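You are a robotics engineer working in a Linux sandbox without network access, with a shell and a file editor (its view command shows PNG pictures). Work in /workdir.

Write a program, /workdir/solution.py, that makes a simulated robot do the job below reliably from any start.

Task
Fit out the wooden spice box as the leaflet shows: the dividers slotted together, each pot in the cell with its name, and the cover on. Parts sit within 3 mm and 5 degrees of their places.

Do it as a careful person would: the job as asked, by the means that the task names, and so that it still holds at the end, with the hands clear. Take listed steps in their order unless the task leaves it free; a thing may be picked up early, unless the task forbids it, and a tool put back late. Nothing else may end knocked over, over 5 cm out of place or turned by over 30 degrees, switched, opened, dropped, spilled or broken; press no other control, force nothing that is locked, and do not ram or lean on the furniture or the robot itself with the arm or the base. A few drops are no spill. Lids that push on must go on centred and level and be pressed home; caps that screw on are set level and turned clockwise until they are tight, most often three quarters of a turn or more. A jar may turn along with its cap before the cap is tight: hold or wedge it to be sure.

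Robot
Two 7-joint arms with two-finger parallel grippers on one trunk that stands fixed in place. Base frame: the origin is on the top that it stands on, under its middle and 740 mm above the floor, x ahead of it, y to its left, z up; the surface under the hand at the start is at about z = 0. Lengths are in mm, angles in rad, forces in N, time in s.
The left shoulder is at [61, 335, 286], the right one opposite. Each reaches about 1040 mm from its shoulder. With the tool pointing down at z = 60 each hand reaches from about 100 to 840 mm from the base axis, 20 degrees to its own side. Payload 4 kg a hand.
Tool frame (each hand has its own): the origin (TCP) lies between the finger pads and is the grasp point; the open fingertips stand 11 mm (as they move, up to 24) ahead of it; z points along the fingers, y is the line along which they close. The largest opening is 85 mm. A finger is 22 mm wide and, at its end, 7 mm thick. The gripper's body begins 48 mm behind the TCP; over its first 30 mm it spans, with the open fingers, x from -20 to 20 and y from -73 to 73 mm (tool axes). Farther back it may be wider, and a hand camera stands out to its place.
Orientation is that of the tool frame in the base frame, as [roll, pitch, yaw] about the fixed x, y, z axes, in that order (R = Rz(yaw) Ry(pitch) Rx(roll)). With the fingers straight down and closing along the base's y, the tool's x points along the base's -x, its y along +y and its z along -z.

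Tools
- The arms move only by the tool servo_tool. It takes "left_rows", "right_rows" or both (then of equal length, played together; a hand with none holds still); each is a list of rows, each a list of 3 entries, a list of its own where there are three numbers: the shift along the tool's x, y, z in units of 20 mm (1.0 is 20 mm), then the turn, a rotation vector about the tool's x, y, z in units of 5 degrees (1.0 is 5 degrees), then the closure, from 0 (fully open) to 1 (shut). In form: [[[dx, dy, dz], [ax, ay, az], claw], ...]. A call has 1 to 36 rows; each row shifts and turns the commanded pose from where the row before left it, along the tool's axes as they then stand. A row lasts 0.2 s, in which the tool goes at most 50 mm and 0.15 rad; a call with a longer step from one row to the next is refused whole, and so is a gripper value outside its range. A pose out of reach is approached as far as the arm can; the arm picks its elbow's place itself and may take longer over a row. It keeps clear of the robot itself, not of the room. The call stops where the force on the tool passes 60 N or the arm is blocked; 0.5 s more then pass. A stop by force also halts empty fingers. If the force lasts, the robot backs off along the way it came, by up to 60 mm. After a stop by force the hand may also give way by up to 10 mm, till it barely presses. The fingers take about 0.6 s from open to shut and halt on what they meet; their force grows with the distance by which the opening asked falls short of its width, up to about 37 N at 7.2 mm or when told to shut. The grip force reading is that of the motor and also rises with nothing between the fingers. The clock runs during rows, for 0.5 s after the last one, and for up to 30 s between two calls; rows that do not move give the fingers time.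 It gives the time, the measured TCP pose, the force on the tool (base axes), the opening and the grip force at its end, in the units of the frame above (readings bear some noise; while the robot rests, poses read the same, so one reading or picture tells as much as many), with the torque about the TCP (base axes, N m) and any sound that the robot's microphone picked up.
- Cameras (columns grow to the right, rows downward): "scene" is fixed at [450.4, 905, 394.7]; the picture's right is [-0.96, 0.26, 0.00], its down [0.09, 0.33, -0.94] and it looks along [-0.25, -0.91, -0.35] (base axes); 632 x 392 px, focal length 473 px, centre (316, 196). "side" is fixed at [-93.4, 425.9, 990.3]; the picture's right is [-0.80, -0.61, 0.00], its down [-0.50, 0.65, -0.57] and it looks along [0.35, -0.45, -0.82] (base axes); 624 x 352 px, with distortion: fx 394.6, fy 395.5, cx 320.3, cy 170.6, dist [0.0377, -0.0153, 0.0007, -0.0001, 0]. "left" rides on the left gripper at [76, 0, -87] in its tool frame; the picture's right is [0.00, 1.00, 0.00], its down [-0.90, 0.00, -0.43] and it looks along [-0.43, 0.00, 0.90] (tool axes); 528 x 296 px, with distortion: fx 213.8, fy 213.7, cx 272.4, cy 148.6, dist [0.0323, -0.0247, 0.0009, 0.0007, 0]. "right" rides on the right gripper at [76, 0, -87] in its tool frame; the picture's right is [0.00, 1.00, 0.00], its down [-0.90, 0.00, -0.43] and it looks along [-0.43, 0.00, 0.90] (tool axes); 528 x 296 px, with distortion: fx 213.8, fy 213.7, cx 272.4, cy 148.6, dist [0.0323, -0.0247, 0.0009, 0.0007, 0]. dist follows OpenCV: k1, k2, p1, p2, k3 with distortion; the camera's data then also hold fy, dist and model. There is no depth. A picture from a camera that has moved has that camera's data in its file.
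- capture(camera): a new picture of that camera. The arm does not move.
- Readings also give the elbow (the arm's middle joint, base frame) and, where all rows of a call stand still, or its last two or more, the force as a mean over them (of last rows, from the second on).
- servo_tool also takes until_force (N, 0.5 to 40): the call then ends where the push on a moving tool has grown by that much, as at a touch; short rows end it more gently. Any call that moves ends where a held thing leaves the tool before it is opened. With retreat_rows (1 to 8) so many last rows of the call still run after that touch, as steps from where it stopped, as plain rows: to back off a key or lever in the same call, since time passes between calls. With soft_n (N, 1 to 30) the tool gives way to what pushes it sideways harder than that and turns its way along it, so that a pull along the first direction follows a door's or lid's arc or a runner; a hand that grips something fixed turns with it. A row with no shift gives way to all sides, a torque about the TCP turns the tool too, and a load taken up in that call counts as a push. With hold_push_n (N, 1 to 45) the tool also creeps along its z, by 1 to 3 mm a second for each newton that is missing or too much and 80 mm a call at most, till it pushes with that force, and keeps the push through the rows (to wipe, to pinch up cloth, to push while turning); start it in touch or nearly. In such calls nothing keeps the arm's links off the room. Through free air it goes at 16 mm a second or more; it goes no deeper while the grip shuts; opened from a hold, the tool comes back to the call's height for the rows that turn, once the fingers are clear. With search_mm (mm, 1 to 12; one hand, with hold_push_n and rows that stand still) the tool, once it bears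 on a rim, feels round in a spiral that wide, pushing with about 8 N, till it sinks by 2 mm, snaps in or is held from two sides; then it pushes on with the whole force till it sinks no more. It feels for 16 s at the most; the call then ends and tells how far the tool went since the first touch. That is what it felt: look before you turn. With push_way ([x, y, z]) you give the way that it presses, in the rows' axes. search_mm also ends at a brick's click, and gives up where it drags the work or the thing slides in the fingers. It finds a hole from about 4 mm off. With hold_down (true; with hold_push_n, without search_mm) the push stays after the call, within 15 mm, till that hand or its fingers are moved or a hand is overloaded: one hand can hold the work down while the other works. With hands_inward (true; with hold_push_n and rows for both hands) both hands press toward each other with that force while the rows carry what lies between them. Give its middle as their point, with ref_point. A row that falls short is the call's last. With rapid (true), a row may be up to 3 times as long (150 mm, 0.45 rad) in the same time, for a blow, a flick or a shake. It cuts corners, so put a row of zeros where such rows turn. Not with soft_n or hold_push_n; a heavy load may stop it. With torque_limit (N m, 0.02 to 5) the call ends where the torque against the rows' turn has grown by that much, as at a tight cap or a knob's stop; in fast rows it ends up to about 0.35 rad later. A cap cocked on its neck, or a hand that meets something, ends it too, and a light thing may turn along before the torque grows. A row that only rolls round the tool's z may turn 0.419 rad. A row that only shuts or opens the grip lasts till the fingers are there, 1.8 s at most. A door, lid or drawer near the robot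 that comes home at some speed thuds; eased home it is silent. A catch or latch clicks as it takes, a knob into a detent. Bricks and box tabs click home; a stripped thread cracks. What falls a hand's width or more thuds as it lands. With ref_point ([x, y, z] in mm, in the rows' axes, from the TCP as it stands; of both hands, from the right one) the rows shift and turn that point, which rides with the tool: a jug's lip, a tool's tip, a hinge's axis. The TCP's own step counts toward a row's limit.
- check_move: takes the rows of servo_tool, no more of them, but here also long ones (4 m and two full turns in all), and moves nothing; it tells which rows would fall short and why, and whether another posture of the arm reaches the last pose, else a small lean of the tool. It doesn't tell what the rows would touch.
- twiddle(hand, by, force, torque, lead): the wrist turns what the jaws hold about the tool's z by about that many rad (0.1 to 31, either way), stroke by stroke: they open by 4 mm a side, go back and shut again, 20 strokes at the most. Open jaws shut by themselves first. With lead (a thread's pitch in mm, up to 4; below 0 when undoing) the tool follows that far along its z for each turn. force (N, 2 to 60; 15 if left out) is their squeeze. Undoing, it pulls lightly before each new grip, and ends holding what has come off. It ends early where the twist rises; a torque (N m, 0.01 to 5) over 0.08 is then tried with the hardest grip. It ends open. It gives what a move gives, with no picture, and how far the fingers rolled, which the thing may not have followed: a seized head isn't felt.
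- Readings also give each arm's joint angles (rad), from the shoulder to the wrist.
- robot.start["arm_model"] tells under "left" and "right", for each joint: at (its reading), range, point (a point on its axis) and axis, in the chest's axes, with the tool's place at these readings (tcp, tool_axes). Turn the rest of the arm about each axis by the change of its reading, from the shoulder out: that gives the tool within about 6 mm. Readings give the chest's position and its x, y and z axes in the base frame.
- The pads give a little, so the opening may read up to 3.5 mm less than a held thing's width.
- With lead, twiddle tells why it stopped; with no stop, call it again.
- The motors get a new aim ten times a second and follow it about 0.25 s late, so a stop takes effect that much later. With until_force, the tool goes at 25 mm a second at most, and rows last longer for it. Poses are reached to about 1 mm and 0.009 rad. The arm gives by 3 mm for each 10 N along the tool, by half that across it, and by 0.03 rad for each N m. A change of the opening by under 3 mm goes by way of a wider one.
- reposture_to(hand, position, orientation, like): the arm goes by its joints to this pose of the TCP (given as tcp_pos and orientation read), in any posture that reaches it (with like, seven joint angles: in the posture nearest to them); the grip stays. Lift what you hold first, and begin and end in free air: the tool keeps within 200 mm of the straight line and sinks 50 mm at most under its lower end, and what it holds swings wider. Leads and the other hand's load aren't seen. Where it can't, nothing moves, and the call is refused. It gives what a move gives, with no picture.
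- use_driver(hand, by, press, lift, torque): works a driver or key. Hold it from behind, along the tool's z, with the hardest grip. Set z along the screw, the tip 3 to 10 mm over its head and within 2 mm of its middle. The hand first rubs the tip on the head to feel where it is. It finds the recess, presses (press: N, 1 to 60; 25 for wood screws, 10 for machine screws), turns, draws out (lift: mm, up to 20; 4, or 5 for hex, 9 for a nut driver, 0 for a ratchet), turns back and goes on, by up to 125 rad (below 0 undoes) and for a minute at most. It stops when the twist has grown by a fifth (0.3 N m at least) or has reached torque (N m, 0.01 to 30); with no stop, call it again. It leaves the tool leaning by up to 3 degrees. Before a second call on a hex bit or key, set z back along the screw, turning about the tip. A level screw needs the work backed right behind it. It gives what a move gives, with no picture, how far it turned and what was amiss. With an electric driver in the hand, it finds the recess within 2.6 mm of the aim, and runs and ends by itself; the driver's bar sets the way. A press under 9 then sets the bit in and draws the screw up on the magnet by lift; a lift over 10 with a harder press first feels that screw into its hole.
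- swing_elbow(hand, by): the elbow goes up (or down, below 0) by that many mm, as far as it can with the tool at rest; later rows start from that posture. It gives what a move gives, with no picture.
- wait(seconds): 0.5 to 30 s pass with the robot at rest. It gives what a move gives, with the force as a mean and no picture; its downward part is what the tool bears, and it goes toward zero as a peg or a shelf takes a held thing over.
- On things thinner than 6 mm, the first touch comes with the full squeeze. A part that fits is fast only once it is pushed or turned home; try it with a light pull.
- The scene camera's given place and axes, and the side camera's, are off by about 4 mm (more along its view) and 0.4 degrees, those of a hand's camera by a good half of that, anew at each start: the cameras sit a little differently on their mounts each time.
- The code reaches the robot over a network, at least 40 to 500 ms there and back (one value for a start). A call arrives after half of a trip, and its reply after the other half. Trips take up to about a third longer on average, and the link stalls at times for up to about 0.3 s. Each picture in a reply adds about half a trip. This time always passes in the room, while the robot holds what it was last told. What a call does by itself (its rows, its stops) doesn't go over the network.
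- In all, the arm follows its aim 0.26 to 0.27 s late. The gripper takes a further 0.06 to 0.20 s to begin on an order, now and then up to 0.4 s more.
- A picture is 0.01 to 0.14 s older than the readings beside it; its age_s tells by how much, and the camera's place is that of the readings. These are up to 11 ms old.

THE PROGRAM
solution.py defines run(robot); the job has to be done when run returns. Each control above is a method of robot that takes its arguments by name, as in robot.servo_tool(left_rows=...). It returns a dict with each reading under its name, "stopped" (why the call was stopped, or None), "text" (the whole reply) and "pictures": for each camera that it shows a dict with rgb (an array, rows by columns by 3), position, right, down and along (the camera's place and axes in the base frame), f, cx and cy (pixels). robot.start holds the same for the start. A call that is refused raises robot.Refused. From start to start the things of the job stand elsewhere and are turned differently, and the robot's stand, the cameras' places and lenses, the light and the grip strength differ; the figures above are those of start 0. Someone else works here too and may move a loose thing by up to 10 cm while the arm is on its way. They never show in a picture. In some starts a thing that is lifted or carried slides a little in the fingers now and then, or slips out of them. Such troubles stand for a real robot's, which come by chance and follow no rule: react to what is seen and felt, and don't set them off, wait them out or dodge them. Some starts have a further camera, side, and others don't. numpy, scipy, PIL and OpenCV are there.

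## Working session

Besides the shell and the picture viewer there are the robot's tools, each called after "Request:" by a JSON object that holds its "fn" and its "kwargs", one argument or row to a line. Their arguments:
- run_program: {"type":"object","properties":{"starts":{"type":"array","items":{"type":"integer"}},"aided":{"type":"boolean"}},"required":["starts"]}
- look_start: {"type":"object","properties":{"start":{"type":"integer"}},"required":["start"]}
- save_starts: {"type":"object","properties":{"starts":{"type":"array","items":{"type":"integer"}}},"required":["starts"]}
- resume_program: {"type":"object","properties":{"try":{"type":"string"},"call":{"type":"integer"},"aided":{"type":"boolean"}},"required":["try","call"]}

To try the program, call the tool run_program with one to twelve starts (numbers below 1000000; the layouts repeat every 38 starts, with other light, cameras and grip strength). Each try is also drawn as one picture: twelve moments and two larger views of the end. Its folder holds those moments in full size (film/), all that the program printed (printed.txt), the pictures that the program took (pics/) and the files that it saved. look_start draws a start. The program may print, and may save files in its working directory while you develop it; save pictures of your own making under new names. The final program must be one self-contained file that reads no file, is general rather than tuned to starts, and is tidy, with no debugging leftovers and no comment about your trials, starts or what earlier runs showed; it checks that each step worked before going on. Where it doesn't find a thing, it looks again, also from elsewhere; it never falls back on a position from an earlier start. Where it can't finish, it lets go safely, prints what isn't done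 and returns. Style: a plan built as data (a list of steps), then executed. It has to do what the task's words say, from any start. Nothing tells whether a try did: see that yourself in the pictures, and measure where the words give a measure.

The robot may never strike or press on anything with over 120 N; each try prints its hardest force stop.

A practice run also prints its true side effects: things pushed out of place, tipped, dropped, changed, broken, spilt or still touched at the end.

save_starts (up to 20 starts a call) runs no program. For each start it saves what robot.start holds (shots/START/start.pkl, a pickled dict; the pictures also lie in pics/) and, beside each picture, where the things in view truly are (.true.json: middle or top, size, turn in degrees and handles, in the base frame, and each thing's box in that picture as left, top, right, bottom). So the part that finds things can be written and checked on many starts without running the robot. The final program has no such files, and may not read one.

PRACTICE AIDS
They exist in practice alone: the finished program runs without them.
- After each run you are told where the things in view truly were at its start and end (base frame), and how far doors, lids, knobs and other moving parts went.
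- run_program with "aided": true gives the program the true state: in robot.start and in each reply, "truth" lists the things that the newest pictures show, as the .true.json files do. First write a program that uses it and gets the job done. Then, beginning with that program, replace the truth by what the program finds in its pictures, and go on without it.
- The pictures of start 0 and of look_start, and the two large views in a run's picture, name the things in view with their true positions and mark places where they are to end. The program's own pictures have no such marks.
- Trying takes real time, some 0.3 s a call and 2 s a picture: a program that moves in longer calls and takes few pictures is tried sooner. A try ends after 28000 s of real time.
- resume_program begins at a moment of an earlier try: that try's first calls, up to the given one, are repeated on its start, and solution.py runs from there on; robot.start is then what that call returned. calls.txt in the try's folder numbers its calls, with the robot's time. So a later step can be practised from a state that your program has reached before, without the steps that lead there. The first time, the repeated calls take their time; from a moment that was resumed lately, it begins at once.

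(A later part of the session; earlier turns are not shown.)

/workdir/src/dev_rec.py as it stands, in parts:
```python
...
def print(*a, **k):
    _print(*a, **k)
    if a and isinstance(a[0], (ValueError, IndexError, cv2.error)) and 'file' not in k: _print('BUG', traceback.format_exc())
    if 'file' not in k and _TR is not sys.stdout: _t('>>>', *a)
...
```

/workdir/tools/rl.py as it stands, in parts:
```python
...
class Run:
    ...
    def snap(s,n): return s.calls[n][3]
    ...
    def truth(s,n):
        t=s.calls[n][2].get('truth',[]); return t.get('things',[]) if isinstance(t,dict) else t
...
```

Request:
{"fn": "run_program", "kwargs": {
  "starts": [5,24,0,2,3,6,7,9,11,12,14,17],
  "aided": true
}}

```text
start 5: the program ran to its end; ended at 439 s after 226 calls; force stops 0; side effects: none; picture: runs/025_start5/film.png
truly, at the start (base frame, mm): wooden spice box middle [335.0, -130.0, 19.0], turned -90.0 degrees; long divider middle [415.0, 346.0, 25.0], turned -88.0 degrees; short divider middle [368.0, 345.0, 25.0], turned -88.0 degrees; short divider middle [463.0, 348.0, 25.0], turned -88.0 degrees; turmeric pot middle [430.0, -512.0, 36.0], turned 17.0 degrees; chilli pot middle [273.0, -355.0, 24.0], turned 100.0 degrees; cardamom pot middle [480.0, -414.0, 36.0], turned -166.0 degrees; salt pot middle [452.0, -85.0, 24.0], turned -109.0 degrees; mustard pot middle [352.0, -495.0, 36.0], turned 105.0 degrees; cumin pot middle [479.0, -318.0, 36.0], turned -54.0 degrees; glazed cover middle [273.0, 91.0, 37.0], turned 179.0 degrees; spice box leaflet middle [632.0, -21.0, 133.0], turned -87.0 degrees; jar board middle [419.0, -405.0, 6.0], turned -91.0 degrees; divider board middle [420.0, 226.0, 11.0], turned -88.0 degrees
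truly, at the end (base frame, mm): wooden spice box middle [311.0, -126.0, 19.0], turned -105.0 degrees; long divider middle [310.0, -126.0, 21.0], turned -105.0 degrees; short divider middle [367.0, 345.0, 25.0], turned -88.0 degrees; short divider middle [340.0, -13.0, 2.0], turned 165.0 degrees; turmeric pot middle [430.0, -512.0, 36.0], turned 17.0 degrees; chilli pot middle [273.0, -355.0, 24.0], turned 100.0 degrees; cardamom pot middle [480.0, -414.0, 36.0], turned -166.0 degrees; salt pot middle [452.0, -85.0, 24.0], turned -109.0 degrees; mustard pot middle [352.0, -495.0, 36.0], turned 105.0 degrees; cumin pot middle [479.0, -318.0, 36.0], turned -54.0 degrees; glazed cover middle [278.0, 89.0, 37.0], turned 166.0 degrees; jar board middle [419.0, -405.0, 6.0], turned -91.0 degrees
Done: install the long divider
TEST DROP left divider
the left divider is not between the fingers
no hand can move the left divider
no hand can move the left divider
the fingers met something at the left divider
the fingers met something at the left divider
the fingers met something at the left divider
the fingers met something at the left divider
the fingers met something at the left divider
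the fingers met something at the left divider
the fingers met something at the left divider
the fingers met something at the left divider
the fingers met something at the left divider
the fingers met something at the left divider
the left divider is not between the fingers
the fingers met something at the left divider
Not done: install the left divider
Not done: install the right divider
Not done: install the turmeric
Not done: install the chilli
Not done: install the cardamom
Not done: install the salt
Not done: install the mustard
Not done: install the cumin
Not done: look over the turmeric
Not done: look over the chilli
Not done: look over the cardamom
Not done: look over the salt
Not done: look over the mustard
Not done: look over the cumin
Not done: install the cover
clock 439 calls 226 cpu 57

start 24: the program ran to its end; ended at 1053 s after 558 calls; force stops 0; side effects: none; picture: runs/025_start24/film.png
truly, at the start (base frame, mm): wooden spice box middle [331.0, -86.0, 19.0], turned 1.0 degrees; long divider middle [371.0, 385.0, 25.0], turned -89.0 degrees; short divider middle [323.0, 385.0, 25.0], turned -89.0 degrees; short divider middle [419.0, 386.0, 25.0], turned -89.0 degrees; turmeric pot middle [438.0, -417.0, 36.0], turned -21.0 degrees; chilli pot middle [306.0, -477.0, 36.0], turned 152.0 degrees; cardamom pot middle [491.0, -315.0, 24.0], turned -148.0 degrees; salt pot middle [294.0, -386.0, 36.0], turned 71.0 degrees; mustard pot middle [439.0, -517.0, 29.0], turned 55.0 degrees; cumin pot middle [212.0, -289.0, 24.0], turned 150.0 degrees; glazed cover middle [246.0, 155.0, 38.0], turned -2.0 degrees; spice box leaflet middle [586.0, -18.0, 133.0], turned -90.0 degrees; jar board middle [353.0, -368.0, 6.0],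 turned -88.0 degrees; divider board middle [373.0, 265.0, 11.0], turned -89.0 degrees
truly, at the end (base frame, mm): wooden spice box middle [330.0, -86.0, 19.0], turned 1.0 degrees; long divider middle [330.0, -86.0, 21.0], turned -179.0 degrees; short divider middle [363.0, -86.0, 21.0], turned 91.0 degrees; short divider middle [298.0, -86.0, 21.0], turned 91.0 degrees; turmeric pot middle [267.0, -56.0, 32.0], turned 1.0 degrees; chilli pot middle [330.0, -53.0, 32.0], turned 2.0 degrees; cardamom pot middle [394.0, -53.0, 32.0], turned 1.0 degrees; salt pot middle [266.0, -121.0, 32.0], turned 1.0 degrees; mustard pot middle [331.0, -119.0, 32.0], turned 1.0 degrees; cumin pot middle [394.0, -118.0, 32.0], turned 1.0 degrees; glazed cover middle [330.0, -86.0, 61.0], turned 1.0 degrees
Done: install the long divider
the left divider is not between the fingers
the left divider has moved
the left divider is not between the fingers
Done: install the left divider
Done: install the right divider
TEST DROP turmeric
the turmeric is not between the fingers
Done: install the turmeric
Done: install the chilli
Done: install the cardamom
TEST DROP salt
the salt is not between the fingers
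the salt has moved
Done: install the salt
TEST DROP mustard
the mustard is not between the fingers
the right arm has no clear way
Done: install the mustard
Done: install the cumin
Done: look over the turmeric
Done: look over the chilli
Done: look over the cardamom
Done: look over the salt
Done: look over the mustard
Done: look over the cumin
Done: install the cover
clock 1053 calls 558 cpu 176

start 0: the program ran to its end; ended at 1180 s after 606 calls; force stops 0; side effects: none; picture: runs/025_start0/film.png
truly, at the start (base frame, mm): wooden spice box middle [356.0, -93.0, 19.0], turned 177.0 degrees; long divider middle [383.0, 364.0, 25.0], turned -95.0 degrees; short divider middle [335.0, 368.0, 25.0], turned -95.0 degrees; short divider middle [431.0, 359.0, 25.0], turned -95.0 degrees; turmeric pot middle [498.0, -460.0, 24.0], turned -11.0 degrees; chilli pot middle [362.0, -517.0, 24.0], turned 122.0 degrees; cardamom pot middle [329.0, -241.0, 36.0], turned 99.0 degrees; salt pot middle [493.0, -296.0, 24.0], turned 56.0 degrees; mustard pot middle [227.0, -357.0, 24.0], turned 93.0 degrees; cumin pot middle [215.0, -269.0, 24.0], turned -129.0 degrees; glazed cover middle [239.0, 137.0, 38.0], turned 98.0 degrees; spice box leaflet middle [592.0, -8.0, 133.0], turned -88.0 degrees; jar board middle [365.0, -350.0, 6.0], turned -90.0 degrees; divider board middle [373.0, 244.0, 11.0], turned -95.0 degrees
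truly, at the end (base frame, mm): wooden spice box middle [357.0, -93.0, 19.0], turned 177.0 degrees; long divider middle [357.0, -93.0, 21.0], turned 177.0 degrees; short divider middle [325.0, -91.0, 21.0], turned -93.0 degrees; short divider middle [389.0, -96.0, 21.0], turned 86.0 degrees; turmeric pot middle [420.0, -128.0, 32.0], turned 176.0 degrees; chilli pot middle [355.0, -124.0, 32.0], turned 176.0 degrees; cardamom pot middle [291.0, -122.0, 32.0], turned 177.0 degrees; salt pot middle [423.0, -66.0, 32.0], turned 177.0 degrees; mustard pot middle [358.0, -61.0, 32.0], turned 177.0 degrees; cumin pot middle [295.0, -56.0, 32.0], turned 176.0 degrees; glazed cover middle [357.0, -93.0, 61.0], turned 177.0 degrees
TEST DROP long divider
the long divider is not between the fingers
Done: install the long divider
TEST DROP left divider
the left divider is not between the fingers
Done: install the left divider
the right divider has moved
Done: install the right divider
the turmeric has moved
TEST DROP turmeric
the turmeric is not between the fingers
the turmeric has moved
Done: install the turmeric
Done: install the chilli
TEST DROP cardamom
the cardamom is not between the fingers
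Done: install the cardamom
the salt is not between the fingers
TEST DROP salt
the salt is not between the fingers
Done: install the salt
TEST DROP mustard
the mustard is not between the fingers
Done: install the mustard
TEST DROP cumin
the cumin is not between the fingers
Done: install the cumin
Done: look over the turmeric
Done: look over the chilli
Done: look over the cardamom
Done: look over the salt
Done: look over the mustard
Done: look over the cumin
Done: install the cover
clock 1180 calls 606 cpu 165

start 2: the program ran to its end; ended at 804 s after 430 calls; force stops 0; side effects: none; picture: runs/025_start2/film.png
truly, at the start (base frame, mm): wooden spice box middle [335.0, -130.0, 19.0], turned -90.0 degrees; long divider middle [421.0, 348.0, 25.0], turned -89.0 degrees; short divider middle [373.0, 347.0, 25.0], turned -89.0 degrees; short divider middle [469.0, 349.0, 25.0], turned -89.0 degrees; turmeric pot middle [490.0, -409.0, 36.0], turned -96.0 degrees; chilli pot middle [373.0, -552.0, 24.0], turned 74.0 degrees; cardamom pot middle [478.0, -328.0, 36.0], turned -145.0 degrees; salt pot middle [281.0, -334.0, 24.0], turned -12.0 degrees; mustard pot middle [509.0, -549.0, 24.0], turned 2.0 degrees; cumin pot middle [372.0, -344.0, 36.0], turned 31.0 degrees; glazed cover middle [263.0, 116.0, 37.0], turned -162.0 degrees; spice box leaflet middle [638.0, -19.0, 133.0], turned -89.0 degrees; jar board middle [415.0, -400.0, 6.0], turned -90.0 degrees; divider board middle [423.0, 228.0, 11.0], turned -89.0 degrees
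truly, at the end (base frame, mm): wooden spice box middle [335.0, -130.0, 19.0], turned -90.0 degrees; long divider middle [335.0, -130.0, 21.0], turned -90.0 degrees; short divider middle [336.0, -162.0, 21.0], turned 0.0 degrees; short divider middle [336.0, -98.0, 21.0], turned -180.0 degrees; turmeric pot middle [367.0, -66.0, 32.0], turned -90.0 degrees; chilli pot middle [368.0, -130.0, 32.0], turned -89.0 degrees; cardamom pot middle [367.0, -194.0, 32.0], turned -90.0 degrees; salt pot middle [304.0, -66.0, 32.0], turned -90.0 degrees; mustard pot middle [303.0, -129.0, 32.0], turned -89.0 degrees; cumin pot middle [304.0, -194.0, 32.0], turned -91.0 degrees; glazed cover middle [335.0, -130.0, 61.0], turned 90.0 degrees; jar board middle [415.0, -400.0, 6.0], turned -90.0 degrees
Done: install the long divider
Done: install the left divider
Done: install the right divider
Done: install the turmeric
TEST DROP chilli
the chilli is not between the fingers
Done: install the chilli
TEST DROP cardamom
the cardamom is not between the fingers
Done: install the cardamom
Done: install the salt
TEST DROP mustard
the mustard is not between the fingers
Done: install the mustard
TEST DROP cumin
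the cumin is not between the fingers
Done: install the cumin
Done: look over the turmeric
Done: look over the chilli
Done: look over the cardamom
Done: look over the salt
Done: look over the mustard
Done: look over the cumin
Done: install the cover
clock 804 calls 430 cpu 116

start 3: the program ran to its end; ended at 873 s after 465 calls; force stops 0; side effects: none; picture: runs/025_start3/film.png
truly, at the start (base frame, mm): wooden spice box middle [300.0, -86.0, 19.0], turned 178.0 degrees; long divider middle [315.0, 350.0, 25.0], turned -90.0 degrees; short divider middle [267.0, 350.0, 25.0], turned -90.0 degrees; short divider middle [363.0, 350.0, 25.0], turned -90.0 degrees; turmeric pot middle [457.0, -423.0, 24.0], turned 59.0 degrees; chilli pot middle [172.0, -232.0, 24.0], turned 108.0 degrees; cardamom pot middle [286.0, -324.0, 36.0], turned 36.0 degrees; salt pot middle [242.0, -454.0, 36.0], turned -24.0 degrees; mustard pot middle [263.0, -580.0, 24.0], turned 133.0 degrees; cumin pot middle [359.0, -210.0, 24.0], turned -148.0 degrees; glazed cover middle [184.0, 121.0, 38.0], turned 11.0 degrees; spice box leaflet middle [533.0, -57.0, 133.0], turned -92.0 degrees; jar board middle [315.0, -400.0, 6.0], turned -90.0 degrees
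truly, at the end (base frame, mm): wooden spice box middle [300.0, -86.0, 19.0], turned 178.0 degrees; long divider middle [300.0, -86.0, 21.0], turned -3.0 degrees; short divider middle [268.0, -85.0, 21.0], turned 88.0 degrees; short divider middle [332.0, -88.0, 21.0], turned -92.0 degrees; turmeric pot middle [363.0, -121.0, 32.0], turned 177.0 degrees; chilli pot middle [297.0, -117.0, 32.0], turned 179.0 degrees; cardamom pot middle [236.0, -115.0, 32.0], turned 178.0 degrees; salt pot middle [365.0, -56.0, 32.0], turned -180.0 degrees; mustard pot middle [302.0, -54.0, 32.0], turned 178.0 degrees; cumin pot middle [236.0, -51.0, 32.0], turned 178.0 degrees; glazed cover middle [301.0, -85.0, 61.0], turned -2.0 degrees; jar board middle [315.0, -400.0, 6.0], turned -90.0 degrees
Done: install the long divider
Done: install the left divider
Done: install the right divider
TEST DROP turmeric
the turmeric is not between the fingers
Done: install the turmeric
TEST DROP chilli
the chilli is not between the fingers
the chilli is not between the fingers
Done: install the chilli
TEST DROP cardamom
the cardamom is not between the fingers
Done: install the cardamom
Done: install the salt
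TEST DROP mustard
the mustard is not between the fingers
Done: install the mustard
TEST DROP cumin
the cumin is not between the fingers
Done: install the cumin
Done: look over the turmeric
Done: look over the chilli
Done: look over the cardamom
Done: look over the salt
Done: look over the mustard
Done: look over the cumin
Done: install the cover
clock 873 calls 465 cpu 117

start 6: the program ran to its end; ended at 858 s after 428 calls; force stops 0; side effects: none; picture: runs/025_start6/film.png
truly, at the start (base frame, mm): wooden spice box middle [331.0, -131.0, 19.0], turned -86.0 degrees; long divider middle [415.0, 350.0, 25.0], turned -90.0 degrees; short divider middle [367.0, 350.0, 25.0], turned -90.0 degrees; short divider middle [463.0, 350.0, 25.0], turned -90.0 degrees; turmeric pot middle [303.0, -301.0, 24.0], turned 147.0 degrees; chilli pot middle [369.0, -545.0, 30.0], turned -57.0 degrees; cardamom pot middle [484.0, -219.0, 25.0], turned -5.0 degrees; salt pot middle [268.0, -436.0, 24.0], turned -118.0 degrees; mustard pot middle [480.0, -551.0, 29.0], turned -102.0 degrees; cumin pot middle [472.0, -117.0, 24.0], turned 126.0 degrees; glazed cover middle [244.0, 145.0, 36.0], turned -27.0 degrees; spice box leaflet middle [646.0, -73.0, 133.0], turned -89.0 degrees; jar board middle [415.0, -400.0, 6.0], turned -90.0 degrees; divider board middle [415.0, 230.0, 11.0], turned -90.0 degrees
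truly, at the end (base frame, mm): wooden spice box middle [331.0, -131.0, 19.0], turned -86.0 degrees; long divider middle [330.0, -131.0, 21.0], turned 94.0 degrees; short divider middle [328.0, -99.0, 21.0], turned -176.0 degrees; short divider middle [332.0, -162.0, 21.0], turned 4.0 degrees; turmeric pot middle [358.0, -64.0, 32.0], turned -85.0 degrees; chilli pot middle [364.0, -127.0, 32.0], turned -86.0 degrees; cardamom pot middle [368.0, -191.0, 32.0], turned -86.0 degrees; salt pot middle [293.0, -70.0, 32.0], turned -86.0 degrees; mustard pot middle [297.0, -133.0, 32.0], turned -86.0 degrees; cumin pot middle [303.0, -196.0, 32.0], turned -86.0 degrees; glazed cover middle [330.0, -131.0, 61.0], turned -86.0 degrees; jar board middle [415.0, -400.0, 6.0], turned -90.0 degrees
Done: install the long divider
Done: install the left divider
Done: install the right divider
Done: install the turmeric
TEST DROP chilli
the chilli is not between the fingers
Done: install the chilli
Done: install the cardamom
Done: install the salt
Done: install the mustard
Done: install the cumin
Done: look over the turmeric
Done: look over the chilli
Done: look over the cardamom
Done: look over the salt
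Done: look over the mustard
Done: look over the cumin
Done: install the cover
clock 858 calls 428 cpu 123

start 7: the program ran to its end; ended at 857 s after 499 calls; force stops 0; side effects: none; picture: runs/025_start7/film.png
truly, at the start (base frame, mm): wooden spice box middle [386.0, -131.0, 19.0], turned 153.0 degrees; long divider middle [415.0, 350.0, 25.0], turned -90.0 degrees; short divider middle [367.0, 350.0, 25.0], turned -90.0 degrees; short divider middle [463.0, 350.0, 25.0], turned -90.0 degrees; turmeric pot middle [468.0, -306.0, 36.0], turned -143.0 degrees; chilli pot middle [558.0, -342.0, 24.0], turned -123.0 degrees; cardamom pot middle [289.0, -346.0, 24.0], turned 105.0 degrees; salt pot middle [371.0, -515.0, 36.0], turned 132.0 degrees; mustard pot middle [496.0, -570.0, 24.0], turned -174.0 degrees; cumin pot middle [418.0, -382.0, 36.0], turned -179.0 degrees; glazed cover middle [285.0, 98.0, 38.0], turned 0.0 degrees; divider board middle [415.0, 230.0, 11.0], turned -90.0 degrees; spice box leaflet middle [645.0, -53.0, 133.0], turned -90.0 degrees; jar board middle [415.0, -400.0, 6.0], turned -90.0 degrees
truly, at the end (base frame, mm): wooden spice box middle [387.0, -131.0, 19.0], turned 153.0 degrees; long divider middle [387.0, -131.0, 21.0], turned 153.0 degrees; short divider middle [358.0, -117.0, 21.0], turned 64.0 degrees; short divider middle [415.0, -146.0, 21.0], turned 63.0 degrees; turmeric pot middle [429.0, -189.0, 32.0], turned 154.0 degrees; chilli pot middle [372.0, -160.0, 32.0], turned 154.0 degrees; cardamom pot middle [316.0, -131.0, 32.0], turned 154.0 degrees; salt pot middle [459.0, -132.0, 32.0], turned 153.0 degrees; mustard pot middle [402.0, -102.0, 32.0], turned 154.0 degrees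; cumin pot middle [344.0, -75.0, 32.0], turned 153.0 degrees; glazed cover middle [386.0, -131.0, 61.0], turned -26.0 degrees; jar board middle [415.0, -400.0, 6.0], turned -90.0 degrees
Done: install the long divider
TEST DROP left divider
the left divider is not between the fingers
Done: install the left divider
TEST DROP right divider
the right divider is not between the fingers
Done: install the right divider
Done: install the turmeric
Done: install the chilli
the cardamom is not between the fingers
Done: install the cardamom
TEST DROP salt
the salt is not between the fingers
Done: install the salt
TEST DROP mustard
the mustard is not between the fingers
Done: install the mustard
Done: install the cumin
Done: look over the turmeric
Done: look over the chilli
Done: look over the cardamom
Done: look over the salt
Done: look over the mustard
Done: look over the cumin
TEST DROP cover
the cover is not between the fingers
Done: install the cover
clock 857 calls 499 cpu 135

start 9: the program ran to its end; ended at 859 s after 427 calls; force stops 0; side effects: none; picture: runs/025_start9/film.png
truly, at the start (base frame, mm): wooden spice box middle [296.0, -119.0, 19.0], turned -180.0 degrees; long divider middle [370.0, 360.0, 25.0], turned -94.0 degrees; short divider middle [323.0, 364.0, 25.0], turned -94.0 degrees; short divider middle [418.0, 357.0, 25.0], turned -94.0 degrees; turmeric pot middle [325.0, -241.0, 36.0], turned -1.0 degrees; chilli pot middle [501.0, -409.0, 24.0], turned -89.0 degrees; cardamom pot middle [512.0, -332.0, 24.0], turned -41.0 degrees; salt pot middle [412.0, -286.0, 36.0], turned 174.0 degrees; mustard pot middle [329.0, -517.0, 24.0], turned 62.0 degrees; cumin pot middle [212.0, -370.0, 24.0], turned 156.0 degrees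; glazed cover middle [298.0, 149.0, 42.0], turned -89.0 degrees; spice box leaflet middle [583.0, -46.0, 133.0], turned -92.0 degrees; jar board middle [365.0, -350.0, 6.0], turned -90.0 degrees; divider board middle [361.0, 241.0, 11.0], turned -94.0 degrees
truly, at the end (base frame, mm): wooden spice box middle [296.0, -119.0, 19.0], turned -180.0 degrees; long divider middle [296.0, -119.0, 21.0], turned -180.0 degrees; short divider middle [264.0, -120.0, 21.0], turned 90.0 degrees; short divider middle [327.0, -120.0, 21.0], turned 90.0 degrees; turmeric pot middle [359.0, -150.0, 32.0], turned 180.0 degrees; chilli pot middle [295.0, -152.0, 32.0], turned 180.0 degrees; cardamom pot middle [230.0, -151.0, 32.0], turned 180.0 degrees; salt pot middle [360.0, -89.0, 32.0], turned -179.0 degrees; mustard pot middle [296.0, -88.0, 32.0], turned -179.0 degrees; cumin pot middle [231.0, -88.0, 32.0], turned 180.0 degrees; glazed cover middle [295.0, -119.0, 61.0], turned 0.0 degrees
Done: install the long divider
TEST DROP left divider
the left divider is not between the fingers
Done: install the left divider
Done: install the right divider
Done: install the turmeric
Done: install the chilli
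Done: install the cardamom
Done: install the salt
Done: install the mustard
TEST DROP cumin
the cumin is not between the fingers
the right arm has no clear way
Done: install the cumin
Done: look over the turmeric
Done: look over the chilli
Done: look over the cardamom
Done: look over the salt
Done: look over the mustard
Done: look over the cumin
Done: install the cover
clock 859 calls 427 cpu 91

start 11: the program ran to its end; ended at 773 s after 398 calls; force stops 0; side effects: none; picture: runs/025_start11/film.png
truly, at the start (base frame, mm): wooden spice box middle [373.0, -121.0, 19.0], turned -7.0 degrees; long divider middle [415.0, 342.0, 25.0], turned -93.0 degrees; short divider middle [367.0, 344.0, 25.0], turned -93.0 degrees; short divider middle [463.0, 339.0, 25.0], turned -93.0 degrees; turmeric pot middle [407.0, -580.0, 24.0], turned -135.0 degrees; chilli pot middle [286.0, -385.0, 24.0], turned 8.0 degrees; cardamom pot middle [501.0, -504.0, 36.0], turned -80.0 degrees; salt pot middle [281.0, -489.0, 24.0], turned 11.0 degrees; mustard pot middle [470.0, -428.0, 36.0], turned 65.0 degrees; cumin pot middle [237.0, -296.0, 24.0], turned -16.0 degrees; glazed cover middle [305.0, 108.0, 39.0], turned 70.0 degrees; spice box leaflet middle [645.0, -67.0, 133.0], turned -89.0 degrees; jar board middle [431.0, -394.0, 6.0], turned -90.0 degrees; divider board middle [409.0, 222.0, 11.0], turned -93.0 degrees
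truly, at the end (base frame, mm): wooden spice box middle [373.0, -121.0, 19.0], turned -7.0 degrees; long divider middle [373.0, -121.0, 21.0], turned 173.0 degrees; short divider middle [404.0, -124.0, 21.0], turned 83.0 degrees; short divider middle [341.0, -117.0, 21.0], turned -97.0 degrees; turmeric pot middle [313.0, -79.0, 32.0], turned -7.0 degrees; chilli pot middle [376.0, -90.0, 32.0], turned -8.0 degrees; cardamom pot middle [440.0, -97.0, 32.0], turned -7.0 degrees; salt pot middle [306.0, -145.0, 32.0], turned -8.0 degrees; mustard pot middle [369.0, -154.0, 32.0], turned -7.0 degrees; cumin pot middle [432.0, -162.0, 32.0], turned -7.0 degrees; glazed cover middle [372.0, -121.0, 61.0], turned -7.0 degrees
Done: install the long divider
TEST DROP left divider
the left divider is not between the fingers
Done: install the left divider
TEST DROP right divider
the right divider is not between the fingers
Done: install the right divider
Done: install the turmeric
Done: install the chilli
Done: install the cardamom
TEST DROP salt
the salt is not between the fingers
Done: install the salt
TEST DROP mustard
the mustard is not between the fingers
Done: install the mustard
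Done: install the cumin
Done: look over the turmeric
Done: look over the chilli
Done: look over the cardamom
Done: look over the salt
Done: look over the mustard
Done: look over the cumin
Done: install the cover
clock 773 calls 398 cpu 84

start 12: the program ran to its end; ended at 853 s after 502 calls; force stops 0; side effects: none; picture: runs/025_start12/film.png
truly, at the start (base frame, mm): wooden spice box middle [328.0, -131.0, 19.0], turned 75.0 degrees; long divider middle [415.0, 350.0, 25.0], turned -90.0 degrees; short divider middle [367.0, 350.0, 25.0], turned -90.0 degrees; short divider middle [463.0, 350.0, 25.0], turned -90.0 degrees; turmeric pot middle [294.0, -341.0, 24.0], turned -110.0 degrees; chilli pot middle [501.0, -560.0, 24.0], turned 112.0 degrees; cardamom pot middle [476.0, -97.0, 24.0], turned -29.0 degrees; salt pot middle [521.0, -356.0, 30.0], turned 118.0 degrees; mustard pot middle [556.0, -469.0, 25.0], turned -93.0 degrees; cumin pot middle [365.0, -578.0, 24.0], turned -58.0 degrees; glazed cover middle [315.0, 124.0, 40.0], turned -173.0 degrees; jar board middle [415.0, -400.0, 6.0], turned -90.0 degrees; spice box leaflet middle [636.0, -41.0, 133.0], turned -89.0 degrees; divider board middle [415.0, 230.0, 11.0], turned -90.0 degrees
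truly, at the end (base frame, mm): wooden spice box middle [328.0, -131.0, 19.0], turned 75.0 degrees; long divider middle [328.0, -131.0, 21.0], turned -105.0 degrees; short divider middle [337.0, -100.0, 21.0], turned -14.0 degrees; short divider middle [321.0, -162.0, 21.0], turned -14.0 degrees; turmeric pot middle [282.0, -184.0, 32.0], turned 75.0 degrees; chilli pot middle [297.0, -122.0, 32.0], turned 74.0 degrees; cardamom pot middle [314.0, -59.0, 32.0], turned 75.0 degrees; salt pot middle [342.0, -200.0, 32.0], turned 77.0 degrees; mustard pot middle [360.0, -137.0, 32.0], turned 76.0 degrees; cumin pot middle [375.0, -75.0, 32.0], turned 76.0 degrees; glazed cover middle [328.0, -130.0, 61.0], turned 75.0 degrees; jar board middle [415.0, -400.0, 6.0], turned -90.0 degrees
TEST DROP long divider
the long divider is not between the fingers
Done: install the long divider
Done: install the left divider
Done: install the right divider
TEST DROP turmeric
the turmeric is not between the fingers
Done: install the turmeric
TEST DROP chilli
the chilli is not between the fingers
Done: install the chilli
Done: install the cardamom
Done: install the salt
Done: install the mustard
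TEST DROP cumin
the cumin is not between the fingers
Done: install the cumin
Done: look over the turmeric
Done: look over the chilli
Done: look over the cardamom
Done: look over the salt
Done: look over the mustard
Done: look over the cumin
the cover is not between the fingers
Done: install the cover
clock 853 calls 502 cpu 140

start 14: the program ran to its end; ended at 678 s after 395 calls; force stops 0; side effects: none; picture: runs/025_start14/film.png
truly, at the start (base frame, mm): wooden spice box middle [312.0, -123.0, 19.0], turned -172.0 degrees; long divider middle [378.0, 398.0, 25.0], turned -92.0 degrees; short divider middle [330.0, 400.0, 25.0], turned -92.0 degrees; short divider middle [426.0, 397.0, 25.0], turned -92.0 degrees; turmeric pot middle [386.0, -397.0, 36.0], turned -154.0 degrees; chilli pot middle [482.0, -393.0, 24.0], turned 178.0 degrees; cardamom pot middle [293.0, -469.0, 36.0], turned 131.0 degrees; salt pot middle [250.0, -338.0, 24.0], turned -1.0 degrees; mustard pot middle [427.0, -498.0, 30.0], turned 129.0 degrees; cumin pot middle [204.0, 9.0, 24.0], turned -167.0 degrees; glazed cover middle [223.0, 166.0, 37.0], turned 7.0 degrees; spice box leaflet middle [587.0, -45.0, 133.0], turned -90.0 degrees; jar board middle [365.0, -350.0, 6.0], turned -90.0 degrees; divider board middle [375.0, 278.0, 11.0], turned -92.0 degrees
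truly, at the end (base frame, mm): wooden spice box middle [311.0, -123.0, 19.0], turned -172.0 degrees; long divider middle [311.0, -123.0, 21.0], turned -172.0 degrees; short divider middle [280.0, -127.0, 21.0], turned 98.0 degrees; short divider middle [343.0, -119.0, 21.0], turned 98.0 degrees; turmeric pot middle [379.0, -146.0, 32.0], turned -171.0 degrees; chilli pot middle [315.0, -153.0, 32.0], turned -172.0 degrees; cardamom pot middle [253.0, -165.0, 32.0], turned -171.0 degrees; salt pot middle [370.0, -82.0, 32.0], turned -171.0 degrees; mustard pot middle [308.0, -92.0, 32.0], turned -171.0 degrees; cumin pot middle [243.0, -101.0, 32.0], turned -173.0 degrees; glazed cover middle [311.0, -124.0, 61.0], turned 8.0 degrees
Done: install the long divider
Done: install the left divider
Done: install the right divider
TEST DROP turmeric
the turmeric is not between the fingers
the turmeric has moved
Done: install the turmeric
Done: install the chilli
Done: install the cardamom
Done: install the salt
Done: install the mustard
TEST DROP cumin
the cumin is not between the fingers
Done: install the cumin
Done: look over the turmeric
Done: look over the chilli
Done: look over the cardamom
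Done: look over the salt
Done: look over the mustard
Done: look over the cumin
TEST DROP cover
the cover is not between the fingers
Done: install the cover
clock 678 calls 395 cpu 87

start 17: the program ran to its end; ended at 743 s after 413 calls; force stops 0; side effects: none; picture: runs/025_start17/film.png
truly, at the start (base frame, mm): wooden spice box middle [245.0, -134.0, 19.0], turned 49.0 degrees; long divider middle [415.0, 350.0, 25.0], turned -90.0 degrees; short divider middle [367.0, 350.0, 25.0], turned -90.0 degrees; short divider middle [463.0, 350.0, 25.0], turned -90.0 degrees; turmeric pot middle [535.0, -345.0, 24.0], turned 117.0 degrees; chilli pot middle [308.0, -365.0, 30.0], turned -3.0 degrees; cardamom pot middle [282.0, -466.0, 24.0], turned -38.0 degrees; salt pot middle [409.0, -572.0, 24.0], turned -113.0 degrees; mustard pot middle [438.0, -285.0, 36.0], turned 137.0 degrees; cumin pot middle [494.0, -198.0, 24.0], turned 168.0 degrees; glazed cover middle [253.0, 131.0, 37.0], turned -164.0 degrees; spice box leaflet middle [635.0, -80.0, 133.0], turned -90.0 degrees; jar board middle [415.0, -400.0, 6.0], turned -90.0 degrees; divider board middle [415.0, 230.0, 11.0], turned -90.0 degrees
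truly, at the end (base frame, mm): wooden spice box middle [244.0, -135.0, 19.0], turned 49.0 degrees; long divider middle [244.0, -134.0, 21.0], turned 49.0 degrees; short divider middle [223.0, -159.0, 21.0], turned -41.0 degrees; short divider middle [265.0, -110.0, 21.0], turned -41.0 degrees; turmeric pot middle [177.0, -161.0, 32.0], turned 49.0 degrees; chilli pot middle [221.0, -113.0, 32.0], turned 49.0 degrees; cardamom pot middle [262.0, -64.0, 32.0], turned 49.0 degrees; salt pot middle [227.0, -204.0, 32.0], turned 49.0 degrees; mustard pot middle [269.0, -155.0, 32.0], turned 49.0 degrees; cumin pot middle [310.0, -108.0, 32.0], turned 48.0 degrees; glazed cover middle [245.0, -134.0, 61.0], turned -131.0 degrees; jar board middle [415.0, -400.0, 6.0], turned -90.0 degrees
Done: install the long divider
Done: install the left divider
Done: install the right divider
TEST DROP turmeric
the turmeric is not between the fingers
Done: install the turmeric
Done: install the chilli
Done: install the cardamom
TEST DROP salt
the salt is not between the fingers
Done: install the salt
Done: install the mustard
Done: install the cumin
Done: look over the turmeric
Done: look over the chilli
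Done: look over the cardamom
Done: look over the salt
Done: look over the mustard
Done: look over the cumin
Done: install the cover
clock 743 calls 413 cpu 78
```

```bash
cd /workdir; grep -nE "plan |>>>|search |feel|straddle|locate|take>" runs/025_start5/trace.txt | sed -E 's/ J \[[^]]*\]//; s/  +/ /g; s/\([0-9.]+s\)//; s/STOP.*/STOP/' | sed -n '8,100p' | cut -c1-140
```

```text
82: locate box [ 332.3 -125.5 -4.6 -89.7 0.1] 
87: locate box [ 331. -131.2 -4.5 -89.7 0.1] 
94: locate long divider [415.2 347.1 24.8 92.4 0. ] 
98:#53 111s install>pick_up>feel l[9] [416.9 330.8 46.2] F [-0.2 -0.1 0.3] gap 14.3 
101:#55 113s pick_up>take>set_opening l[1] [416.8 330.8 46.3] F [0. 0.1 0. ] gap 3.8 
107: locate box [ 334.9 -129.1 0. -89.9 0. ] 
134: locate box [ 334.8 -129. 0. -89.9 0. ] 
136:>>> Done: install the long divider
137: plan left divider left open 15 least 0 tool [460.1 369.9 45.2] lean 0 
143: locate left divider [463.7 348.5 24.8 92.5 0. ] 
144: plan left divider left open 15 least 0 tool [462.9 366.5 45.2] lean 0 
148:#80 160s install>pick_up>feel l[9] [461.6 364.9 43.5] F [-0.3 -0.1 -0.5] gap 14.8 
151:#82 162s pick_up>take>set_opening l[1] [461.9 364.9 43.8] F [ 0.2 0. -0.1] gap 4.0 
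154:>>> TEST DROP left divider
156:>>> the left divider is not between the fingers
165: search left divider at [338.5 -82.8] True [339.1 -13.4 2.2 0.4 90. ] 
166: ! plan Trouble no hand can move the left divider
167:>>> no hand can move the left divider
170: ! plan Trouble no hand can move the left divider
171:>>> no hand can move the left divider
180: search left divider at [339.1 -13.4] True [339.9 -12.9 9. 0.3 59.7] 
181: plan left divider left open 30 least -2 tool [410.1 2.7 35.7] lean 41 
187: locate left divider [342.2 -12.6 9. -0.6 59.7] 
191:#108 211s install>pick_up>feel l[8] [418.1 6.7 44.4] F [-0.4 0.7 0.4] gap 29.9 STOP
192:>>> the fingers met something at the left divider
195: plan left divider left open 30 least -2 tool [403.1 2.7 34.8] lean 32 
201: locate left divider [341.5 -12.8 9. -0.7 59.7] 
205:#115 221s install>pick_up>feel l[9] [402.5 6.2 43.7] F [-1.1 -0.2 1.1] gap 29.9 STOP
206:>>> the fingers met something at the left divider
209: plan left divider left open 30 least -2 tool [406.8 2.4 35.6] lean 35 
215: locate left divider [342.1 -12.4 9. -0.5 59.7] 
219:#122 230s install>pick_up>feel l[9] [411. 6.6 44.4] F [ 0. -0.4 0.9] gap 29.9 STOP
220:>>> the fingers met something at the left divider
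229: search left divider at [342.1 -12.3] True [339.8 -12.8 7.7 -0.1 61.4] 
230: plan left divider right open 30 least -6 tool [389.7 1.1 34.2] lean 30 
238: locate left divider [340.9 -12.1 7.7 -0.8 61.4] 
242:#137 267s install>pick_up>feel r[8] [392.2 5.8 43.3] F [ 0.9 -0.6 0.5] gap 30.1 STOP
243:>>> the fingers met something at the left divider
246: plan left divider right open 30 least -2 tool [389.9 2.3 34.2] lean 30 
252: locate left divider [340.7 -11.9 7.7 -0.7 61.4] 
256:#144 276s install>pick_up>feel r[9] [392.9 3.9 43.4] F [-0.4 -0.9 0.4] gap 30.1 STOP
257:>>> the fingers met something at the left divider
260: plan left divider left open 30 least -2 tool [410.5 2. 35.3] lean 40 
268: locate left divider [340.6 -13.1 7.7 -0.3 61.4] 
272:#153 297s install>pick_up>feel l[9] [416.3 5.8 44.3] F [-0.8 -1.1 0.5] gap 29.9 STOP
273:>>> the fingers met something at the left divider
282: search left divider at [340.4 -13. ] True [339.9 -12.9 7.8 -0.2 62.2] 
283: plan left divider right open 30 least -6 tool [391.3 0.6 34.6] lean 30 
290: locate left divider [339.7 -12.3 7.8 -0.6 62.2] 
294:#167 329s install>pick_up>feel r[9] [385.7 14.3 61.5] F [-1.4 1.1 4.1] gap 32.6 STOP
295:>>> the fingers met something at the left divider
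298: plan left divider left open 30 least -2 tool [410. 2. 35.7] lean 39 
306: locate left divider [337.5 -13.2 7.8 0.2 62.2] 
310:#176 347s install>pick_up>feel l[9] [411.6 4.4 44.2] F [-0.1 0.4 0.2] gap 29.9 STOP
311:>>> the fingers met something at the left divider
314: plan left divider left open 30 least -6 tool [396.7 1.1 34.7] lean 29 
320: locate left divider [339.4 -13.1 7.8 -0.1 62.2] 
324:#183 357s install>pick_up>feel l[8] [401.9 4.3 43.4] F [-0.5 0.5 0.9] gap 29.9 STOP
325:>>> the fingers met something at the left divider
334: search left divider at [341.4 -13.3] True [339.7 -12.8 7.8 -0.1 61. ] 
335: plan left divider right open 30 least -6 tool [391.1 1.2 34.2] lean 31 
343: locate left divider [304.1 -22.2 7.8 -11. 61. ] 
344: plan left divider right open 30 least -2 tool [370.4 -20.2 35.1] lean 34 
350: locate left divider [308.6 -22.4 7.8 -11. 61. ] 
351: plan left divider right open 30 least -2 tool [375. -20.5 35.1] lean 34 
355:#200 397s install>pick_up>feel r[9] [377.3 -22.3 40.2] F [ 0.3 0.4 -0.8] gap 30.4 STOP
356:>>> the fingers met something at the left divider
359: plan left divider right open 34 least 0 tool [376.1 -23.2 35.1] lean 34 
365: locate left divider [309.9 -24.3 7.8 -15.7 61. ] 
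366: plan left divider right open 34 least 0 tool [376.2 -27.7 35.1] lean 34 
370:#207 406s install>pick_up>feel r[8] [379.1 -27.5 37.1] F [-0.4 0.4 1.2] gap 33.8 
373:#209 408s install>pick_up>straddle r[12] [379.2 -27.6 37.1] F [0.3 0.1 1.3] gap 33.8 STOP
374:#210 409s pick_up>take>set_opening r[1] [380. -27.3 38.9] F [ 0.4 -1. 4.7] gap 10.2 
375:>>> the left divider is not between the fingers
384: search left divider at [313.4 -24.1] True [339.7 -11.9 1.9 165.4 90. ] 
385: plan left divider right open 34 least 0 tool [378.4 -22. 31.5] lean 10 
391: locate left divider [340. -12.3 1.9 166. 90. ] 
395:#223 432s install>pick_up>feel r[9] [383.5 -21.6 62. ] F [1. 1.3 2.1] gap 33.7 STOP
396:>>> the fingers met something at the left divider
400:>>> Not done: install the left divider
401:>>> Not done: install the right divider
402:>>> Not done: install the turmeric
403:>>> Not done: install the chilli
404:>>> Not done: install the cardamom
405:>>> Not done: install the salt
406:>>> Not done: install the mustard
407:>>> Not done: install the cumin
408:>>> Not done: look over the turmeric
409:>>> Not done: look over the chilli
410:>>> Not done: look over the cardamom
411:>>> Not done: look over the salt
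412:>>> Not done: look over the mustard
413:>>> Not done: look over the cumin
```

```bash
cd /workdir/tools && python3 - <<'EOF'
from rl import *
R=Run('025_start5')
for n in R.pics:
    if n>85 and R.snap(n)['who'][-1] in ('look_at',):
        T=R.truth(n); print(n,[(t['name'][:7],np.round(t['centre'],0).tolist(),t['yaw'],t.get('tilt')) for t in T if t['name'] in('wooden spice box','glazed cover') or t['name']=='short divider' and t['centre'][1]<100])
EOF
sed -n 1,200p ../src/d_search.py
```

```text
89 [('wooden ', [335.0, -130.0, 19.0], -90.0, 0), ('short d', [340.0, -14.0, 7.0], 180.0, 63), ('glazed ', [273.0, 91.0, 37.0], 179.0, 4)]
91 [('wooden ', [335.0, -130.0, 19.0], -90.0, 0), ('short d', [340.0, -14.0, 7.0], 180.0, 63), ('glazed ', [273.0, 91.0, 37.0], 179.0, 4)]
93 [('wooden ', [335.0, -130.0, 19.0], -90.0, 0), ('short d', [340.0, -14.0, 7.0], 180.0, 63), ('glazed ', [273.0, 91.0, 37.0], 179.0, 4)]
99 [('wooden ', [335.0, -130.0, 19.0], -90.0, 0), ('short d', [340.0, -14.0, 7.0], 180.0, 63), ('glazed ', [273.0, 91.0, 37.0], 179.0, 4)]
101 [('wooden ', [335.0, -130.0, 19.0], -90.0, 0), ('short d', [340.0, -14.0, 7.0], 180.0, 63), ('glazed ', [273.0, 91.0, 37.0], 179.0, 4)]
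103 [('wooden ', [335.0, -130.0, 19.0], -90.0, 0), ('short d', [340.0, -14.0, 7.0], 180.0, 63), ('glazed ', [273.0, 91.0, 37.0], 179.0, 4)]
126 [('wooden ', [335.0, -130.0, 19.0], -90.0, 0), ('short d', [340.0, -14.0, 7.0], 180.0, 63), ('glazed ', [273.0, 91.0, 37.0], 179.0, 4)]
128 [('wooden ', [335.0, -130.0, 19.0], -90.0, 0), ('short d', [340.0, -14.0, 7.0], 180.0, 63), ('glazed ', [273.0, 91.0, 37.0], 179.0, 4)]
130 [('wooden ', [335.0, -130.0, 19.0], -90.0, 0), ('short d', [340.0, -14.0, 7.0], 180.0, 63), ('glazed ', [273.0, 91.0, 37.0], 179.0, 4)]
157 [('wooden ', [335.0, -130.0, 19.0], -90.0, 0), ('short d', [340.0, -14.0, 7.0], 180.0, 63), ('glazed ', [273.0, 91.0, 37.0], 179.0, 4)]
159 [('wooden ', [335.0, -130.0, 19.0], -90.0, 0), ('short d', [340.0, -14.0, 7.0], 180.0, 63), ('glazed ', [273.0, 91.0, 37.0], 179.0, 4)]
161 [('wooden ', [335.0, -130.0, 19.0], -90.0, 0), ('short d', [340.0, -14.0, 7.0], 180.0, 63), ('glazed ', [273.0, 91.0, 37.0], 179.0, 4)]
187 [('wooden ', [335.0, -130.0, 19.0], -90.0, 0), ('short d', [340.0, -14.0, 7.0], 180.0, 63), ('glazed ', [284.0, 84.0, 37.0], 171.0, 4)]
189 [('wooden ', [335.0, -130.0, 19.0], -90.0, 0), ('short d', [340.0, -14.0, 7.0], 180.0, 63), ('glazed ', [284.0, 84.0, 37.0], 171.0, 4)]
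191 [('wooden ', [335.0, -130.0, 19.0], -90.0, 0), ('short d', [340.0, -14.0, 7.0], 180.0, 63), ('glazed ', [284.0, 84.0, 37.0], 171.0, 4)]
214 [('wooden ', [311.0, -126.0, 19.0], -105.0, 0), ('short d', [340.0, -12.0, 2.0], 165.0, 90), ('glazed ', [278.0, 89.0, 37.0], 166.0, 4)]
216 [('wooden ', [311.0, -126.0, 19.0], -105.0, 0), ('short d', [340.0, -12.0, 2.0], 165.0, 90), ('glazed ', [278.0, 89.0, 37.0], 166.0, 4)]
218 [('wooden ', [311.0, -126.0, 19.0], -105.0, 0), ('short d', [340.0, -12.0, 2.0], 165.0, 90), ('glazed ', [278.0, 89.0, 37.0], 166.0, 4)]
# ---------------------------------------------------------------------------------------------
# Searching: a pattern is a list of (material, points) that is slid over the table
# ---------------------------------------------------------------------------------------------
UNSEEN = 0.25                                   # what a place counts for where no picture shows it
SKY = np.array([0.0, 0.0, 1e4])


class Chart:
    """What some views show of a square grid of places round a centre, at any height."""

    def __init__(self, views, centre, half, cell):
        self.views, self.cell, self.maps = views, cell, {}
        self.xs, self.ys = (c + np.arange(-h, h + cell / 2, cell) for c, h in zip(centre, np.broadcast_to(half, 2)))
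        self.places = grid(self.xs, self.ys).reshape(len(self.xs), len(self.ys), 2)

    def map(self, material, z):
        """How much each place at about this height looks like a material; nearer views count more."""
        z = round(z / self.cell / 1.5) * self.cell * 1.5
        if (material, z) not in self.maps:
            points = np.dstack([self.places, np.full(self.places.shape[:2], z)])
            total, weights = np.full(points.shape[:2], 1e-3 * UNSEEN), 1e-3
            for view in self.views:
                like, seen = view.sample(view.looks_like(material), points)
                weight = seen * 300 ** 2 / ((points - view.origin) ** 2).sum(-1)
                total, weights = total + weight * like, weights + weight
            self.maps[material, z] = (total / weights).astype(np.float32)
        return self.maps[material, z]

    def mean(self, material, points):
        """For each place, the mean of a map over points given from that place."""
        steps = np.round(points[:, :2] / self.cell).astype(int)
        rim, (rows, columns) = np.abs(steps).max() + 1, self.places.shape[:2]
        total, padded = np.zeros((rows, columns), np.float32), {}
        for (i, j), z in zip(steps + rim, points[:, 2]):
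            plain = self.map(material, z)
            if id(plain) not in padded:
                padded[id(plain)] = np.pad(plain, rim, constant_values=UNSEEN)
            total += padded[id(plain)][i:i + rows, j:j + columns]
        return total / len(points)

    def score(self, pattern):
        """From 0 to 1 for each place; a pattern scores well only where all of its parts show."""
        return np.exp(np.mean([np.log(self.mean(*part) + 0.03) for part in pattern], 0))

    def best(self, pattern, yaws, rest=shift()):
        """The best score of a pattern that rests like this at any of these yaws, and the pose that has it."""
        found = []
        for yaw in yaws:
            score = self.score([(material, carry(turn(z=yaw) @ rest, points)) for material, points in pattern])
            found.append((score.max(), flat(*self.places.reshape(-1, 2)[score.argmax()], 0, yaw) @ rest))
        return best_of(found)


def pattern_of(thing, eye=SKY, count=40, margin=(16, 22)):
    """Some points of each material that a thing shows to an eye, and of the ground round it."""
    corners = thing.corners.reshape(-1, 3)
    low, high = corners.min(0) - 25, corners.max(0) + 25
    xs, ys = np.arange(low[0], high[0], 1.5), np.arange(low[1], high[1], 1.5)
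    level = grid(xs, ys, [(low[2] + high[2]) / 2])
    depth, material, _, owner = cast([thing], eye, level - eye)
    points = np.where(owner[:, None] < 0, level, eye + np.minimum(depth, 9)[:, None] * (level - eye))
    outside = 1.5 * cv2.distanceTransform((owner < 0).reshape(len(xs), -1).astype(np.uint8), cv2.DIST_L2, 3).ravel()
    parts = [("ground", (outside > margin[0]) & (outside < margin[1]))]
    for number in np.unique(material[owner >= 0]):
        area = ((material == number) & (owner >= 0)).reshape(len(xs), -1).astype(np.uint8)
        inside = cv2.distanceTransform(area, cv2.DIST_L2, 3).ravel()
        parts.append((MATERIALS[number], inside >= min(0.5 * inside.max(), 4)))
    pick = np.random.default_rng(0).permutation
    return [(name, points[pick(np.flatnonzero(where))[:count]]) for name, where in parts if where.sum() > 30]


def divider_pattern(half):
    """A divider's middle line and the ground round it, which show alike whether it stands or lies."""
    along = np.linspace(6 - half, half - 6, 12)
    parts = [("beech", grid(along, [0], [-5, 5])), ("ground", grid(along, [-22, 22], [0]))]
    for end in (-1, 1):
        parts.append(("beech", grid(end * (half - np.array([5, 12])), [0], [-5, 5])))
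        parts.append(("ground", grid(end * (half + np.array([8, 16])), [0], [-8, 8])))
    return parts


EMPTY_BOX = [part for part in pattern_of(Thing("box", shift())) if part[0] != "beech"]
PATTERNS = {"box": [part for part in EMPTY_BOX if part[0] in ("ground", "walnut")],
            "cover": pattern_of(Thing("cover", shift())),
            **{kind: divider_pattern(half) for kind, half in DIVIDER_HALF.items()}}


def leaflet_pattern():
    """The foot of the leaflet, in a frame in the middle of its front edge, with y pointing back."""
    along, slope = np.linspace(-200, 200, 15), np.tan(LEAFLET_LEAN)
    parts = [("paper", grid(along, [6], [6 / slope])), ("ground", grid(along, [-10], [0]))]
    for end in (-1, 1):
        parts.append(("stuff", np.array([(end * x, slope * z, z) for x in (195, 203) for z in (8, 25, 45)])))
        parts.append(("ground", grid(end * np.array([220, 228]), [0, 8, 16], [0])))
    return parts


def walls(chart, foot):
    """The walls where the table ends behind the leaflet and to its right."""
    ground = cv2.erode((chart.map("ground", 0) > 0.8).astype(np.uint8), np.ones((5, 5), np.uint8))
    places = np.c_[chart.places[ground > 0], np.zeros(ground.sum())]
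    places = places[(places - foot[:3, 3]) @ foot[:3, 1] < 330]
    ways = [(foot @ turn(z=angle))[:3, 1] for angle in np.arange(-8, 8.1, 0.5) * DEG]
    back = min(ways, key=lambda way: np.percentile(places @ way, 99.9) - np.mean(places @ way))
    return [(way, np.percentile(places @ way, 99.9)) for way in (back, np.cross(back, [0, 0, 1]))]


def agreement(thing, view, others, centre):
    """By how many square mm, as far off as centre, the colours suit the other things better with this one added."""
    corners = carry(inverse(view.camera), thing.corners).reshape(-1, 3)
    depth = carry(inverse(view.camera), centre)[2]
    spots = (corners[:, :2] * depth / np.maximum(corners[:, 2:], 20)).clip(-1.3 * depth, 1.3 * depth)
    points = carry(view.camera, grid(*[np.arange(axis.min(), axis.max() + 1, 1.5) for axis in spots.T], [depth]))
    _, material, _, owner = cast([thing, *others], view.origin, points - view.origin)
    points, material = points[owner == 0], material[owner == 0]
    if not len(points):
        return 0.0
    rgb, seen = view.sample(view.rgb, points)
    tone, both = tones(rgb), np.stack([material, cast(others, view.origin, points - view.origin)[1]])
    suits = np.where(both == 0, background(tone), (1 - background(tone) + likeness(tone, both)) / 2)
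    return (seen * (suits[0] - suits[1])).sum() * 1.5 ** 2


def merit(thing, share, views, others, centre):
    """What speaks for a fitted pose: its colours, and the share of its edges that were found."""
    return np.mean([agreement(thing, view, others, centre) for view in views]) + 500 * share


def fallen_poses(thing, chart):
    """Rough poses at which a chart may show the box, the cover or a divider, the likeliest first."""
    yaws, rests = np.arange(0, 180, 4) * DEG, [shift(z=z) for z in (4, 20, 36, 56)]
    if thing.kind == "box":
        yaws, rests = yaw_of(thing.pose) + np.arange(-60, 61, 4) * DEG, [shift()]
    elif thing.kind in DIVIDER_HALF:
        rests = [shift(z=z) @ turn(y=np.arcsin(rise / DIVIDER_HALF[thing.kind]))
                 for z, rise in grid((3, 14, 26, 38), (0, 11, -11, 23, -23)) if abs(rise) < z]
    return [pose for _, pose in sorted((chart.best(PATTERNS[thing.kind], yaws, rest) for rest in rests),
                                       key=lambda entry: -entry[0])]


def fit_fallen(kind, guesses, views, others):
    """The share of edges found and the pose that fits the views best from some rough poses, tipped every way."""
    if kind in DIVIDER_HALF:
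        tips = [turn(x=roll * DEG) for roll in range(0, 360, 45)]
    else:
        tips = [turn(x=x * DEG, y=y * DEG) for x, y in ((0, 0), (15, 0), (-15, 0), (0, 12), (0, -12))]
    found = []
    for guess, tip in itertools.product(guesses, tips[:1] if kind == "box" else tips):
        thing = Thing(kind, guess @ tip)
        share = fit(thing, views, others, ON_TABLE if kind == "box" else ANYHOW, (14, 9, 6, 4, 2.5, 2))
        found.append((merit(thing, share, views, others, guesses[0][:3, 3]), share, thing.pose))
    _, share, pose = best_of(found)
    askew = wrap(4 * np.arctan2(pose[2, 1], pose[2, 2])) / 4
    if kind in DIVIDER_HALF and abs(askew) < 20 * DEG:          # its roll shows poorly: it stands or lies flat
        pose = pose @ turn(x=-askew)
    return share, pose


# ---------------------------------------------------------------------------------------------
# Pots, which may stand, lean or lie
# ---------------------------------------------------------------------------------------------
LEGIBLE = 0.55                                  # how clearly a name has to show on a lid


def ring(radius, z, count=16):
    angles = np.arange(count) * 2 * np.pi / count
    return np.c_[radius * np.cos(angles), radius * np.sin(angles), np.full(count, z)]


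ANY_POT = [("stuff", np.vstack([ring(8, 30, 4), ring(17, 30, 8)])), ("stuff", ring(12, 42, 8)),
           ("brass", np.vstack([ring(22, 45), ring(22, 33), ring(12, 45, 8)])),
           ("ground", ring(42, 30)), ("ground", ring(48, 30))]
UPTURNED = [[(base, ring(8, 47, 4)), (base, ring(18, 47)), (around, ring(31, 47)), (around, ring(42, 47))]
            for base, around in (("white", "dull"), ("stuff", "ground"))]


def pot_places(chart, taken=(), rises=(0,), pattern=ANY_POT):
    """Places that look like a pot, raised by any of so much, and are not taken by things; the likeliest first."""
    score = np.max([chart.score([(material, points + [0, 0, rise]) for material, points in pattern])
                    * (chart.mean(pattern[0][0], ring(10, pattern[0][1][0, 2] + rise)) > 0.5) for rise in rises], 0)
    peaks = (score == maximum_filter(score, int(44 / chart.cell))) & (score > 0.4)
    places = chart.places[peaks][np.argsort(-score[peaks])]
    for thing in taken:
        local = carry(inverse(thing.pose), np.c_[places, np.full(len(places), thing.middle[2])])
        places = places[np.maximum(thing.shape.low - local, local - thing.shape.high).max(-1) > 8]
    return places


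def fallen_pot_places(chart, taken=(), rises=(0,)):
    """The likeliest places of a pot that may show no lid, taken in turn from each way it can look."""
    ranks = [pot_places(chart, taken, rises, pattern)[:count] for pattern, count in zip([ANY_POT, *UPTURNED], (4, 2, 2))]
    places = []
    for place in itertools.chain(*itertools.zip_longest(*ranks)):
        if place is not None and all(np.linalg.norm(place - other) > 20 for other in places):
            places.append(place)
    return np.reshape(places, (-1, 2))


def spice_scores(pose, views):
    """For each spice, the share of a pot at this pose that has its colour; glare passes for salt."""
```

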